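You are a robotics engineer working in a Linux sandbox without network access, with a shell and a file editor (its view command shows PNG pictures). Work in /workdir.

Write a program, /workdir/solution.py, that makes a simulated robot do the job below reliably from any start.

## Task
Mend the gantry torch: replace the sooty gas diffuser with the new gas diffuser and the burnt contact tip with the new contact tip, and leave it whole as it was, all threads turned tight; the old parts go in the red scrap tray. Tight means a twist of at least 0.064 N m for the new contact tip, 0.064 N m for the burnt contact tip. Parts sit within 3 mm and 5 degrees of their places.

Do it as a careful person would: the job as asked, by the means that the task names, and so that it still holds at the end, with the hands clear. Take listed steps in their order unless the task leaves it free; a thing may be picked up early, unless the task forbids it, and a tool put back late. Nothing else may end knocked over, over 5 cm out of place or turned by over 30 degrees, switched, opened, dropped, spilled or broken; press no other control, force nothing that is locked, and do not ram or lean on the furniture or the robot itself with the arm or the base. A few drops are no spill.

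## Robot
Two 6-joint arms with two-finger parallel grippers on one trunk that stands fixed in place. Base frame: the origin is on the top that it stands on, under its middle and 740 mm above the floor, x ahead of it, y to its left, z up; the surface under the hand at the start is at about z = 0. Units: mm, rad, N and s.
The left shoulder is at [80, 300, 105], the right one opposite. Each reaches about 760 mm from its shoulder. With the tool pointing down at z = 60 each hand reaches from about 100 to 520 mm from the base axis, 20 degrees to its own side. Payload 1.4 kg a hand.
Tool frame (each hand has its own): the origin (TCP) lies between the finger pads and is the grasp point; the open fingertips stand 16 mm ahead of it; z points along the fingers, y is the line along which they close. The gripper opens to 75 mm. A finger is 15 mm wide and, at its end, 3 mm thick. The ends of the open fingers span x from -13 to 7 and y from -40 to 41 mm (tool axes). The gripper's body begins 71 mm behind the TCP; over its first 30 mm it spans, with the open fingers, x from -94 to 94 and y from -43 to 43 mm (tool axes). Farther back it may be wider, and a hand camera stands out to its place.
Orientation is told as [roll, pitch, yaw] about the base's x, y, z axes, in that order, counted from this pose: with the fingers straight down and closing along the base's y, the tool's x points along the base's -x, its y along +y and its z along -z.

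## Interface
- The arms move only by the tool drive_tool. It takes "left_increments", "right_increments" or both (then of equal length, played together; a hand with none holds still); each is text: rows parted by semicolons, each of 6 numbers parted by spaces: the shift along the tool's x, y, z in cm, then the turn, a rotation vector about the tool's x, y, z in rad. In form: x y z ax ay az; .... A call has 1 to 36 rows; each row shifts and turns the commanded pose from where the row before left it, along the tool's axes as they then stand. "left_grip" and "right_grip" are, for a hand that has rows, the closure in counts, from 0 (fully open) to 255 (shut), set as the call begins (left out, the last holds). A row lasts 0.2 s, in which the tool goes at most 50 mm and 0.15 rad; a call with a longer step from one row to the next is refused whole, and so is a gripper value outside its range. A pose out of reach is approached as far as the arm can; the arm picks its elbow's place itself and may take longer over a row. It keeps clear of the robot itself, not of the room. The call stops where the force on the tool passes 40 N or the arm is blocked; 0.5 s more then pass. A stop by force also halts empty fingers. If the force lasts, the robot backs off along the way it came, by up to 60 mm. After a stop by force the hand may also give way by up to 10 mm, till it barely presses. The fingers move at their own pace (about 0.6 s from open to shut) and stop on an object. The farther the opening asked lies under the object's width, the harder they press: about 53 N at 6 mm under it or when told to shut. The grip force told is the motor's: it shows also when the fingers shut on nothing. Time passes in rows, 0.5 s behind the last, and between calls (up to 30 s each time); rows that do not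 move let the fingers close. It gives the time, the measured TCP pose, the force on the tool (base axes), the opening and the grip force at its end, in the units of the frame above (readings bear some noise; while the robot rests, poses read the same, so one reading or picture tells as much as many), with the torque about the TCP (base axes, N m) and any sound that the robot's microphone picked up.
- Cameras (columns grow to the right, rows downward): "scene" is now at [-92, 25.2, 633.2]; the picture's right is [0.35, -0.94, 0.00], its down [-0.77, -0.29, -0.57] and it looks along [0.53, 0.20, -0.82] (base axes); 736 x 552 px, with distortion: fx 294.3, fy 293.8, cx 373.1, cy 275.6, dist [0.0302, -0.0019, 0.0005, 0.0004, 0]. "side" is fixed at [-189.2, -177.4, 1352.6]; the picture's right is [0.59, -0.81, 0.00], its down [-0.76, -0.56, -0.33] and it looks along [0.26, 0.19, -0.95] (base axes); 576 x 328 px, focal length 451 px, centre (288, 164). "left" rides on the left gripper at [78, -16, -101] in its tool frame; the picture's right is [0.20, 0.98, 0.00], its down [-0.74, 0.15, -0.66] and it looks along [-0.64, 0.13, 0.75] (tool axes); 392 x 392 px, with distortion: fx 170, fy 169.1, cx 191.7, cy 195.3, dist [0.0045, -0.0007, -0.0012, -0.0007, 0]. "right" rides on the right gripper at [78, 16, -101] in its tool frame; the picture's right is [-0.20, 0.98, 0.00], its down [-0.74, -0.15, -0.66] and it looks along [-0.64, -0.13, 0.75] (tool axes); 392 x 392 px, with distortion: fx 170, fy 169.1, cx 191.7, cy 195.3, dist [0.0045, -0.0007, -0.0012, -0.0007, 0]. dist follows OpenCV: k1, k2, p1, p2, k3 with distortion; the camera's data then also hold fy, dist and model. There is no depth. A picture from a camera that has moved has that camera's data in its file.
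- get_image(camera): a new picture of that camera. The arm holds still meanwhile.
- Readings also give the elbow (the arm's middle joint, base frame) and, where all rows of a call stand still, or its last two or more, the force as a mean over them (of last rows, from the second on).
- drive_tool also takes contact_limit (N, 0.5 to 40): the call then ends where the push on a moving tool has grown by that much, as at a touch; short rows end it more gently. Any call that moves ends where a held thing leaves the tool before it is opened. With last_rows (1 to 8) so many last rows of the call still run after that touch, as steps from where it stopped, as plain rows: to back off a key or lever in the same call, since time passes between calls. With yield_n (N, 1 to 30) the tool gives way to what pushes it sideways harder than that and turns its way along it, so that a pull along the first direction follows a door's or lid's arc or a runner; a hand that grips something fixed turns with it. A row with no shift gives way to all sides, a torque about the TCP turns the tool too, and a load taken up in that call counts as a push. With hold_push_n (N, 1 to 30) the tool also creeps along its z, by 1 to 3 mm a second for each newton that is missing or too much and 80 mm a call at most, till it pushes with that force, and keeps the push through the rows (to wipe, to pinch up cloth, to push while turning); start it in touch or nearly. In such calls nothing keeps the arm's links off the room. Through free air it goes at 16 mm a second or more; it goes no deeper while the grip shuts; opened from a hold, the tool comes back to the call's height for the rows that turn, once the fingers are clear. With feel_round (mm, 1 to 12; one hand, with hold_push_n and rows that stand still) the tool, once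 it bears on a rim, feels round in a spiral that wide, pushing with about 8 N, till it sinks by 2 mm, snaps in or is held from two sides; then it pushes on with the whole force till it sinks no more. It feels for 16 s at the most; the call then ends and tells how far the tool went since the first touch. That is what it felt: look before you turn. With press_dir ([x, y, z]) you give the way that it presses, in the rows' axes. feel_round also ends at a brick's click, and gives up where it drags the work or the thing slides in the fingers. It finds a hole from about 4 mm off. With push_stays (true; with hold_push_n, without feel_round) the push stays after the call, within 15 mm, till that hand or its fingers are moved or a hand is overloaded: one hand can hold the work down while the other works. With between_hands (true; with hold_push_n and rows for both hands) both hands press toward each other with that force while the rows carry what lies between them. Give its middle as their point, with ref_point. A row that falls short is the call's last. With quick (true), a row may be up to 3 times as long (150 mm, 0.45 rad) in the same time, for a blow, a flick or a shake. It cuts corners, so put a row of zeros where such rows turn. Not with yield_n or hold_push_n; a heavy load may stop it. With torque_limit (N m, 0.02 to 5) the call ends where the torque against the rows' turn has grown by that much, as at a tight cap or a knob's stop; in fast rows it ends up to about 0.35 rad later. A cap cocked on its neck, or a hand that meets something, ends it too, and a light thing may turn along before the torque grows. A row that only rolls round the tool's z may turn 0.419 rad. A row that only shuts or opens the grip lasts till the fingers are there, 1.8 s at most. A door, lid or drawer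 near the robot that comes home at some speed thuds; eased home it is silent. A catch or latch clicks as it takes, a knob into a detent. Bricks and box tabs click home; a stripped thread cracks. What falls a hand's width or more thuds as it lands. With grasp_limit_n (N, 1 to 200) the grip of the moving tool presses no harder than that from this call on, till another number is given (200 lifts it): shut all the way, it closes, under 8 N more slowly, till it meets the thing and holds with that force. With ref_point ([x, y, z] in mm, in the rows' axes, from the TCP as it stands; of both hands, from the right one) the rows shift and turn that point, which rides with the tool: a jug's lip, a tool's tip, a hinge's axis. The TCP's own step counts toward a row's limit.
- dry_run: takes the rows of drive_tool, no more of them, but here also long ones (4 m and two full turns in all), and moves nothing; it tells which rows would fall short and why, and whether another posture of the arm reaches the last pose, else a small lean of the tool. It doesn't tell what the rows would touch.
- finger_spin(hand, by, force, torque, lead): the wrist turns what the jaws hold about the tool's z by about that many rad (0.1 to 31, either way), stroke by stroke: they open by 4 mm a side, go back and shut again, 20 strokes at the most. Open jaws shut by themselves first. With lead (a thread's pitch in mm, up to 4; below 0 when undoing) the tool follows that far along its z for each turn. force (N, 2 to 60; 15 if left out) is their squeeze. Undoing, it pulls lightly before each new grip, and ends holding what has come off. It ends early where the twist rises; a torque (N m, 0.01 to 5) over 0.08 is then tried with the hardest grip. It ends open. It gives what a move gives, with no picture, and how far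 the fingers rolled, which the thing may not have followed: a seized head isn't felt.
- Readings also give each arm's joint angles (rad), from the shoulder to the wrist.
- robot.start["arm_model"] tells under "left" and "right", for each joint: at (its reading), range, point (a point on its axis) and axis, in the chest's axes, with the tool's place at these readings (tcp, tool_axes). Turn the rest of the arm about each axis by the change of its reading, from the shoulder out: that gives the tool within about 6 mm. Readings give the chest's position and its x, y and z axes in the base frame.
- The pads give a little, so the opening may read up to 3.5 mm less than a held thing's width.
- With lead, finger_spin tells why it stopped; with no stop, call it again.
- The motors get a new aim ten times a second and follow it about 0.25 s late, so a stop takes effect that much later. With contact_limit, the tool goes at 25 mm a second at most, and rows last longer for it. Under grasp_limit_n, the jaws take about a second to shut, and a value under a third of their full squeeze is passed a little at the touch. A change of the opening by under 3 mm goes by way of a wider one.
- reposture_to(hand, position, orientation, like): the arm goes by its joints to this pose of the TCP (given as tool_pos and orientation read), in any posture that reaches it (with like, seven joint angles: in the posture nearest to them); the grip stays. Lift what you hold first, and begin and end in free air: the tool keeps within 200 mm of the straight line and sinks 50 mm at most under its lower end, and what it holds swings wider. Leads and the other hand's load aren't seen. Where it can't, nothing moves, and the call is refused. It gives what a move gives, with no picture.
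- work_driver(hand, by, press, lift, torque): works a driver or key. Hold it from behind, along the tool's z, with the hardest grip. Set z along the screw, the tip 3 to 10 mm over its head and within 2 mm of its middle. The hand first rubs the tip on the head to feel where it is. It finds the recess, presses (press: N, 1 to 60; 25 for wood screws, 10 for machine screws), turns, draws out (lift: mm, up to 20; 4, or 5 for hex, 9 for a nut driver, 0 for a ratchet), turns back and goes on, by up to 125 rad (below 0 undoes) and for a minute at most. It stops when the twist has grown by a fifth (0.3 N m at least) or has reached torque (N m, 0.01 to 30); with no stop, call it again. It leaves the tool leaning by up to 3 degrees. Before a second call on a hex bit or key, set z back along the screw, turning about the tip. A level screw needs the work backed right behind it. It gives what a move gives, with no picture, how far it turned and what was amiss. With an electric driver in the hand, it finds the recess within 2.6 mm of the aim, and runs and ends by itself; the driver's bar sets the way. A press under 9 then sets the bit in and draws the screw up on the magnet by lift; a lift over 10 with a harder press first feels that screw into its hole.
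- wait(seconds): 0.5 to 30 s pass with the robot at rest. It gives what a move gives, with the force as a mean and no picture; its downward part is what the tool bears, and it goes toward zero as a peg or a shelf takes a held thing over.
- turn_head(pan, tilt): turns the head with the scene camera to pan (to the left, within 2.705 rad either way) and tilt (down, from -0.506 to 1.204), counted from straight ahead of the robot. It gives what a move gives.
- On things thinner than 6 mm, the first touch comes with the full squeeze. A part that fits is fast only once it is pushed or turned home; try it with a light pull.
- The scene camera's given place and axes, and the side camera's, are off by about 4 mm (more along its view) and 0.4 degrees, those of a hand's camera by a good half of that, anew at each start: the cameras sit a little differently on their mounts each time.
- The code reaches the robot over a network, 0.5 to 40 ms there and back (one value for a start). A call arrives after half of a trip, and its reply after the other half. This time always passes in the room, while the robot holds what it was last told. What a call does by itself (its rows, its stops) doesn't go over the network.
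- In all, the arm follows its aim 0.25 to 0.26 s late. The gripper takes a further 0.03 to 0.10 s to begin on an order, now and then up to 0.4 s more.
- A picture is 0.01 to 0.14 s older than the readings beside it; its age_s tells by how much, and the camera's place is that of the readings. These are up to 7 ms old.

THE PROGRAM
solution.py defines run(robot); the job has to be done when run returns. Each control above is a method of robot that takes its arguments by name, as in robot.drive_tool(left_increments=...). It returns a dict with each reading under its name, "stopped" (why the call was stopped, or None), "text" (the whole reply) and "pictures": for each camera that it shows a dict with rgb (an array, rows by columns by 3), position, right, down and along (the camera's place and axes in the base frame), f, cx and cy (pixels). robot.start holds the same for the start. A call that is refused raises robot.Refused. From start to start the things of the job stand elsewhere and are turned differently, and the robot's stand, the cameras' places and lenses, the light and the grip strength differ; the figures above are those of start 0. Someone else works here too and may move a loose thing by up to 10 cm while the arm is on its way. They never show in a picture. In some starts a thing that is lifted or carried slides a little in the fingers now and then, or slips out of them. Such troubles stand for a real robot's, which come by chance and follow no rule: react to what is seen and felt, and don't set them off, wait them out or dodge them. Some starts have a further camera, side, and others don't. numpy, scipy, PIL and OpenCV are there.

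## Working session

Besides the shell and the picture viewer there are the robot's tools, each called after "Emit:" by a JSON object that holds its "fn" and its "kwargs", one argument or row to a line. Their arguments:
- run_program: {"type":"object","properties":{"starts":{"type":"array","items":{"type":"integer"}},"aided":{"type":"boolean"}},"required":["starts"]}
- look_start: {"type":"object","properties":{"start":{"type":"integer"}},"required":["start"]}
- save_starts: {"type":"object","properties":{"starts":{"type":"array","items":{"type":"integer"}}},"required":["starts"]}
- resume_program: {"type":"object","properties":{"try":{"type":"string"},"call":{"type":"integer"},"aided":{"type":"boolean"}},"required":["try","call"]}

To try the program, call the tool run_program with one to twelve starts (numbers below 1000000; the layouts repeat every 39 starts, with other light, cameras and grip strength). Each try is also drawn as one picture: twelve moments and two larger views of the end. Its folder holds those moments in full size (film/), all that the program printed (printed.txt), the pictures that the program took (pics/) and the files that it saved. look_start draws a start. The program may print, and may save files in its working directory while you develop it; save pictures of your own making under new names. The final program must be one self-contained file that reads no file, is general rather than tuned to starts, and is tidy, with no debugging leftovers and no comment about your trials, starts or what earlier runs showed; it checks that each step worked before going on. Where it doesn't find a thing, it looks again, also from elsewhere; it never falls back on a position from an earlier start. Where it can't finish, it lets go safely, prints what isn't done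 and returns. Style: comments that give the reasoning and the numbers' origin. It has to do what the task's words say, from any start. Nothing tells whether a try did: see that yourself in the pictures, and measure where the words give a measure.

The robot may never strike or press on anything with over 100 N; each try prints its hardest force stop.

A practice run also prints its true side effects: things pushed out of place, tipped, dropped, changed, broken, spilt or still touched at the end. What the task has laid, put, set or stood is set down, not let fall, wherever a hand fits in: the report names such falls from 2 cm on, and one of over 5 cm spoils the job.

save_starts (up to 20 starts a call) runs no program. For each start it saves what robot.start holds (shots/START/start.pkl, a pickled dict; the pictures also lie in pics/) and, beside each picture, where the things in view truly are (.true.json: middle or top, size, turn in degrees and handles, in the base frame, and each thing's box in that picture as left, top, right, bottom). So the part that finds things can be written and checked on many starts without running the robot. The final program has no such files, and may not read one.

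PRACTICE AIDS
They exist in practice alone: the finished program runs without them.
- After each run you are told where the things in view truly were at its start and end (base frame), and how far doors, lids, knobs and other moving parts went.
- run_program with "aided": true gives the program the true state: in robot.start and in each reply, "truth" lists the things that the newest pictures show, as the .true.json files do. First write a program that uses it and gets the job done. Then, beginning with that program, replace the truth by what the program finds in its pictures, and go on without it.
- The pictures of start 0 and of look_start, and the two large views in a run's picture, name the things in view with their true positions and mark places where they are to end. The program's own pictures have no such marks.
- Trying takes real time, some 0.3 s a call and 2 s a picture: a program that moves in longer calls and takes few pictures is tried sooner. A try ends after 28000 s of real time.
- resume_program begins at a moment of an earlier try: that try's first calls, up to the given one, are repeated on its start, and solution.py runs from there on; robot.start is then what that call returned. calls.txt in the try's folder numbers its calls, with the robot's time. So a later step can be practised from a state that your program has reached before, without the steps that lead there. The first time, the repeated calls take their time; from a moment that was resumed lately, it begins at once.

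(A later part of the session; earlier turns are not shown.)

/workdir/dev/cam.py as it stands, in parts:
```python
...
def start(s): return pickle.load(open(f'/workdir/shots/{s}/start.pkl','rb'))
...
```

Emit:
{"fn": "run_program", "kwargs": {
  "starts": [160,196,199,203,235,238,242,277],
  "aided": true
}}

```text
start 160: the program ran to its end; ended at 1078 s after 475 calls; force stops 0; side effects: none; picture: runs/054_start160/film.png
truly, at the start (base frame, mm): new gas diffuser middle [200.0, -356.0, 10.0], turned -46.0 degrees; new contact tip middle [169.0, -131.0, 6.0], turned -56.0 degrees; long copper nozzle middle [280.0, -140.0, 103.0], turned -90.0 degrees; scrap top [270.0, 160.0, 4.0], turned -90.0 degrees; red scrap tray middle [270.0, 160.0, 16.0], turned -90.0 degrees; leaflet middle [464.0, -97.0, 133.0], turned -94.0 degrees
truly, at the end (base frame, mm): new gas diffuser middle [278.0, -247.0, 10.0], turned -91.0 degrees; new contact tip middle [280.0, -140.0, 117.0], turned -152.0 degrees; long copper nozzle middle [280.0, -140.0, 103.0], turned -92.0 degrees; sooty gas diffuser middle [272.0, 160.0, 14.0], turned -60.0 degrees; burnt contact tip middle [272.0, 129.0, 27.0], turned -120.0 degrees; scrap top [270.0, 160.0, 4.0], turned -90.0 degrees; red scrap tray middle [270.0, 160.0, 16.0], turned -90.0 degrees; leaflet middle [464.0, -97.0, 133.0], turned -94.0 degrees
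Trouble in the step 'put the burnt contact tip in the scrap tray': INJECTED in <lambda>>scrap>unscrew>grip_on_torch>settle
Trouble in the step 'fit the new gas diffuser': INJECTED in fit_diffuser>slide_on>leave_mounted>let_go
Trouble in the step 'screw the new contact tip in tight': INJECTED in fit_tip>start_thread>leave_mounted>let_go>move
Trouble in the step 'put the nozzle back on': INJECTED in fit_nozzle>fetch>pick_up>approach>travel
The torch is mended.
calls 475 pics 55 time 1076.3 cpu 81

start 196: the program ran to its end; ended at 542 s after 237 calls; force stops 5, the hardest at 68 N; side effects: none; picture: runs/054_start196/film.png
truly, at the start (base frame, mm): new gas diffuser middle [172.0, -250.0, 10.0], turned -123.0 degrees; new contact tip middle [305.0, -321.0, 6.0], turned -100.0 degrees; long copper nozzle middle [230.0, -90.0, 103.0], turned -90.0 degrees; burnt contact tip middle [230.0, -90.0, 117.0], turned -90.0 degrees; scrap top [220.0, 210.0, 4.0], turned -90.0 degrees; leaflet middle [454.0, -131.0, 133.0], turned -100.0 degrees; red scrap tray middle [220.0, 210.0, 16.0], turned -90.0 degrees
truly, at the end (base frame, mm): new gas diffuser middle [172.0, -250.0, 10.0], turned -123.0 degrees; new contact tip middle [305.0, -321.0, 6.0], turned -100.0 degrees; long copper nozzle middle [130.0, 19.0, 38.0], turned -90.0 degrees; sooty gas diffuser middle [222.0, 242.0, 14.0], turned -104.0 degrees; burnt contact tip middle [224.0, 178.0, 27.0], turned -131.0 degrees; scrap top [220.0, 210.0, 4.0], turned -90.0 degrees; red scrap tray middle [220.0, 210.0, 16.0], turned -90.0 degrees; leaflet middle [454.0, -131.0, 133.0], turned -100.0 degrees
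Trouble in the step 'put the burnt contact tip in the scrap tray': INJECTED in <lambda>>scrap>unscrew>swing_back>move
Trouble in the step 'fit the new gas diffuser': INJECTED in fit_diffuser>fetch>pick_up>settle
Trouble in the step 'fit the new gas diffuser': the right arm would meet the robot
Trouble in the step 'fit the new gas diffuser': the right arm stopped: stopped in row 3 (right hand): the force on the tool passed its limit at 49 N (the readings are from after the stop); the commanded pose is now the measured one
Trouble in the step 'fit the new gas diffuser': the right arm would meet the robot
Trouble in the step 'fit the new gas diffuser': the right arm stopped: stopped in row 3 (right hand): the force on the tool passed its limit at 62 N (the readings are from after the stop); the commanded pose is now the measured one
Trouble in the step 'fit the new gas diffuser': the right arm would meet the robot
Trouble in the step 'let go safely': the right arm stopped: stopped in row 4 (right hand): the force on the tool passed its limit at 68 N (the readings are from after the stop); the commanded pose is now the measured one
Trouble in the step 'let go safely': the right arm would meet the robot
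Trouble in the step 'let go safely': the right arm stopped: stopped in row 4 (right hand): the force on the tool passed its limit at 59 N (the readings are from after the stop); the commanded pose is now the measured one
Trouble in the step 'let go safely': the right arm would meet the robot
Trouble in the step 'let go safely': the right arm stopped: stopped in row 4 (right hand): the force on the tool passed its limit at 64 N (the readings are from after the stop); the commanded pose is now the measured one
Trouble in the step 'let go safely': the right arm would meet the robot
Not done: fit the new gas diffuser; screw the new contact tip in tight; put the nozzle back on; check the scrap and take the hands clear
calls 237 pics 27 time 541.9 cpu 46

start 199: the program ran to its end; ended at 1564 s after 723 calls; force stops 0; side effects: none; picture: runs/054_start199/film.png
truly, at the start (base frame, mm): new gas diffuser middle [200.0, -356.0, 10.0], turned -46.0 degrees; new contact tip middle [169.0, -131.0, 6.0], turned -56.0 degrees; long copper nozzle middle [280.0, -140.0, 103.0], turned -90.0 degrees; scrap top [270.0, 160.0, 4.0], turned -90.0 degrees; red scrap tray middle [270.0, 160.0, 16.0], turned -90.0 degrees; leaflet middle [464.0, -97.0, 133.0], turned -94.0 degrees
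truly, at the end (base frame, mm): new gas diffuser middle [280.0, -140.0, 89.0], turned -60.0 degrees; new contact tip middle [280.0, -140.0, 117.0], turned -150.0 degrees; long copper nozzle middle [280.0, -140.0, 103.0], turned -89.0 degrees; sooty gas diffuser middle [274.0, 160.0, 14.0], turned -59.0 degrees; burnt contact tip middle [273.0, 129.0, 27.0], turned -1.0 degrees; scrap top [270.0, 160.0, 4.0], turned -90.0 degrees; red scrap tray middle [270.0, 160.0, 16.0], turned -90.0 degrees; leaflet middle [464.0, -97.0, 133.0], turned -94.0 degrees
Trouble in the step 'put the burnt contact tip in the scrap tray': INJECTED in <lambda>>scrap>unscrew>move
Trouble in the step 'fit the new gas diffuser': INJECTED in fit_diffuser>slide_on>tries>move
Trouble in the step 'screw the new contact tip in tight': the new contact tip is no longer there
Trouble in the step 'screw the new contact tip in tight': INJECTED in fit_tip>fetch>pick_up>lift>move
Trouble in the step 'screw the new contact tip in tight': INJECTED in fit_tip>park
Trouble in the step 'screw the new contact tip in tight': INJECTED in fit_tip>tighten>twist_at>move
Trouble in the step 'screw the new contact tip in tight': INJECTED in fit_tip>tighten>grip_on_torch>move
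The torch is mended.
calls 723 pics 73 time 1563.2 cpu 106

start 203: the program ran to its end; ended at 1001 s after 461 calls; force stops 0; side effects: none; picture: runs/054_start203/film.png
truly, at the start (base frame, mm): new gas diffuser middle [223.0, -197.0, 10.0], turned 116.0 degrees; new contact tip middle [354.0, -201.0, 6.0], turned 83.0 degrees; long copper nozzle middle [280.0, 10.0, 103.0], turned -90.0 degrees; burnt contact tip middle [280.0, 10.0, 117.0], turned -90.0 degrees; scrap top [270.0, 310.0, 4.0], turned -90.0 degrees; red scrap tray middle [270.0, 310.0, 16.0], turned -90.0 degrees; leaflet middle [497.0, 66.0, 133.0], turned -78.0 degrees
truly, at the end (base frame, mm): new gas diffuser middle [280.0, 10.0, 89.0], turned 160.0 degrees; new contact tip middle [280.0, 10.0, 121.0], turned 88.0 degrees; long copper nozzle middle [147.0, -18.0, 38.0], turned -90.0 degrees; sooty gas diffuser middle [275.0, 282.0, 14.0], turned -31.0 degrees; burnt contact tip middle [273.0, 341.0, 27.0], turned 31.0 degrees; scrap top [273.0, 311.0, 4.0], turned -90.0 degrees; red scrap tray middle [273.0, 311.0, 16.0], turned -90.0 degrees
Trouble in the step 'put the burnt contact tip in the scrap tray': INJECTED in <lambda>>scrap>unscrew>swing_back>move
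Trouble in the step 'put the sooty gas diffuser in the scrap tray': INJECTED in <lambda>>scrap>set_down>let_go
Trouble in the step 'screw the new contact tip in tight': INJECTED in fit_tip>start_thread>tries>settle
Trouble in the step 'screw the new contact tip in tight': the right arm stopped: stopped in row 9 (right hand): the held thing left the tool; the commanded pose is now the measured one
Trouble in the step 'screw the new contact tip in tight': the new contact tip is no longer there
Trouble in the step 'screw the new contact tip in tight': INJECTED in fit_tip>locate>search>park
Trouble in the step 'screw the new contact tip in tight': the new contact tip is not to be found
Trouble in the step 'screw the new contact tip in tight': the new contact tip is no longer there
Trouble in the step 'let go safely': INJECTED in recover>park
Not done: screw the new contact tip in tight; put the nozzle back on; check the scrap and take the hands clear
calls 461 pics 68 time 1000.8 cpu 88

start 235: the program ran to its end; ended at 1276 s after 568 calls; force stops 0; side effects: none; picture: runs/054_start235/film.png
truly, at the start (base frame, mm): new gas diffuser middle [172.0, -250.0, 10.0], turned -123.0 degrees; new contact tip middle [305.0, -321.0, 6.0], turned -100.0 degrees; long copper nozzle middle [230.0, -90.0, 103.0], turned -90.0 degrees; scrap top [220.0, 210.0, 4.0], turned -90.0 degrees; leaflet middle [454.0, -131.0, 133.0], turned -100.0 degrees; red scrap tray middle [220.0, 210.0, 16.0], turned -90.0 degrees
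truly, at the end (base frame, mm): new gas diffuser middle [230.0, -90.0, 89.0], turned -168.0 degrees; new contact tip middle [230.0, -90.0, 117.0], turned -76.0 degrees; long copper nozzle middle [230.0, -90.0, 103.0], turned -90.0 degrees; sooty gas diffuser middle [221.0, 241.0, 14.0], turned -105.0 degrees; burnt contact tip middle [225.0, 179.0, 27.0], turned -106.0 degrees; scrap top [220.0, 210.0, 4.0], turned -90.0 degrees; red scrap tray middle [220.0, 210.0, 16.0], turned -90.0 degrees; leaflet middle [455.0, -130.0, 133.0], turned -100.0 degrees
Trouble in the step 'put the burnt contact tip in the scrap tray': INJECTED in <lambda>>scrap>unscrew>swing_back>move
Trouble in the step 'screw the new contact tip in tight': INJECTED in fit_tip>fetch>pick_up>move
Trouble in the step 'screw the new contact tip in tight': INJECTED in fit_tip>tighten>move
Trouble in the step 'screw the new contact tip in tight': INJECTED in fit_tip>tighten>twist_at>move
The torch is mended.
calls 568 pics 57 time 1275.4 cpu 83

start 238: the program ran to its end; ended at 1238 s after 548 calls; force stops 0; side effects: none; picture: runs/054_start238/film.png
truly, at the start (base frame, mm): new gas diffuser middle [200.0, -356.0, 10.0], turned -46.0 degrees; new contact tip middle [169.0, -131.0, 6.0], turned -56.0 degrees; long copper nozzle middle [280.0, -140.0, 103.0], turned -90.0 degrees; scrap top [270.0, 160.0, 4.0], turned -90.0 degrees; red scrap tray middle [270.0, 160.0, 16.0], turned -90.0 degrees; leaflet middle [464.0, -97.0, 133.0], turned -94.0 degrees
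truly, at the end (base frame, mm): new gas diffuser middle [280.0, -140.0, 89.0], turned -62.0 degrees; new contact tip middle [280.0, -140.0, 117.0], turned -149.0 degrees; long copper nozzle middle [280.0, -140.0, 103.0], turned -91.0 degrees; sooty gas diffuser middle [273.0, 159.0, 14.0], turned -75.0 degrees; burnt contact tip middle [271.0, 124.0, 27.0], turned -121.0 degrees; scrap top [271.0, 161.0, 4.0], turned -90.0 degrees; red scrap tray middle [271.0, 161.0, 16.0], turned -90.0 degrees; leaflet middle [464.0, -97.0, 133.0], turned -94.0 degrees
Trouble in the step 'put the burnt contact tip in the scrap tray': INJECTED in <lambda>>scrap>unscrew>grip_on_torch>move
Trouble in the step 'put the burnt contact tip in the scrap tray': INJECTED in <lambda>>scrap>unscrew>grip_on_torch>settle
Trouble in the step 'fit the new gas diffuser': INJECTED in fit_diffuser>fetch>pick_up>approach>travel
Trouble in the step 'screw the new contact tip in tight': INJECTED in fit_tip>tighten>twist_at>move
Trouble in the step 'screw the new contact tip in tight': INJECTED in fit_tip>tighten>twist_at>move
The torch is mended.
calls 548 pics 59 time 1236.6 cpu 86

start 242: the program ran to its end; ended at 1070 s after 468 calls; force stops 0; side effects: none; picture: runs/054_start242/film.png
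truly, at the start (base frame, mm): new gas diffuser middle [223.0, -197.0, 10.0], turned 116.0 degrees; new contact tip middle [354.0, -201.0, 6.0], turned 83.0 degrees; long copper nozzle middle [280.0, 10.0, 103.0], turned -90.0 degrees; burnt contact tip middle [280.0, 10.0, 117.0], turned -90.0 degrees; scrap top [270.0, 310.0, 4.0], turned -90.0 degrees; red scrap tray middle [270.0, 310.0, 16.0], turned -90.0 degrees; leaflet middle [497.0, 66.0, 133.0], turned -78.0 degrees
truly, at the end (base frame, mm): new gas diffuser middle [280.0, 10.0, 89.0], turned 162.0 degrees; new contact tip middle [280.0, 10.0, 117.0], turned 120.0 degrees; long copper nozzle middle [281.0, 9.0, 103.0], turned -94.0 degrees; sooty gas diffuser middle [272.0, 342.0, 14.0], turned 45.0 degrees; burnt contact tip middle [272.0, 313.0, 27.0], turned 30.0 degrees; scrap top [270.0, 310.0, 4.0], turned -90.0 degrees; red scrap tray middle [270.0, 310.0, 16.0], turned -90.0 degrees
Trouble in the step 'take the nozzle off': INJECTED in take_nozzle_off>put_aside>bring>travel
Trouble in the step 'put the sooty gas diffuser in the scrap tray': INJECTED in <lambda>>scrap>set_down>let_go>move
Trouble in the step 'screw the new contact tip in tight': INJECTED in fit_tip>tighten>grip_on_torch>move
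The torch is mended.
calls 468 pics 50 time 1068.4 cpu 65

start 277: the program ran to its end; ended at 1160 s after 514 calls; force stops 0; side effects: none; picture: runs/054_start277/film.png
truly, at the start (base frame, mm): new gas diffuser middle [200.0, -356.0, 10.0], turned -46.0 degrees; new contact tip middle [169.0, -131.0, 6.0], turned -56.0 degrees; long copper nozzle middle [280.0, -140.0, 103.0], turned -90.0 degrees; scrap top [270.0, 160.0, 4.0], turned -90.0 degrees; red scrap tray middle [270.0, 160.0, 16.0], turned -90.0 degrees; leaflet middle [464.0, -97.0, 133.0], turned -94.0 degrees
truly, at the end (base frame, mm): new gas diffuser middle [280.0, -140.0, 89.0], turned -45.0 degrees; new contact tip middle [280.0, -140.0, 117.0], turned -151.0 degrees; long copper nozzle middle [280.0, -140.0, 103.0], turned -90.0 degrees; sooty gas diffuser middle [273.0, 164.0, 14.0], turned -56.0 degrees; burnt contact tip middle [270.0, 128.0, 27.0], turned -120.0 degrees; scrap top [270.0, 160.0, 4.0], turned -90.0 degrees; red scrap tray middle [270.0, 160.0, 16.0], turned -90.0 degrees; leaflet middle [464.0, -97.0, 133.0], turned -94.0 degrees
Trouble in the step 'put the burnt contact tip in the scrap tray': INJECTED in <lambda>>scrap>unscrew>grip_on_torch>settle
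Trouble in the step 'fit the new gas diffuser': INJECTED in fit_diffuser>slide_on>leave_mounted>let_go>move
Trouble in the step 'screw the new contact tip in tight': INJECTED in fit_tip>tighten>grip_on_torch>move
Trouble in the step 'screw the new contact tip in tight': INJECTED in fit_tip>tighten>twist_at>move
The torch is mended.
calls 514 pics 56 time 1158.6 cpu 82
```

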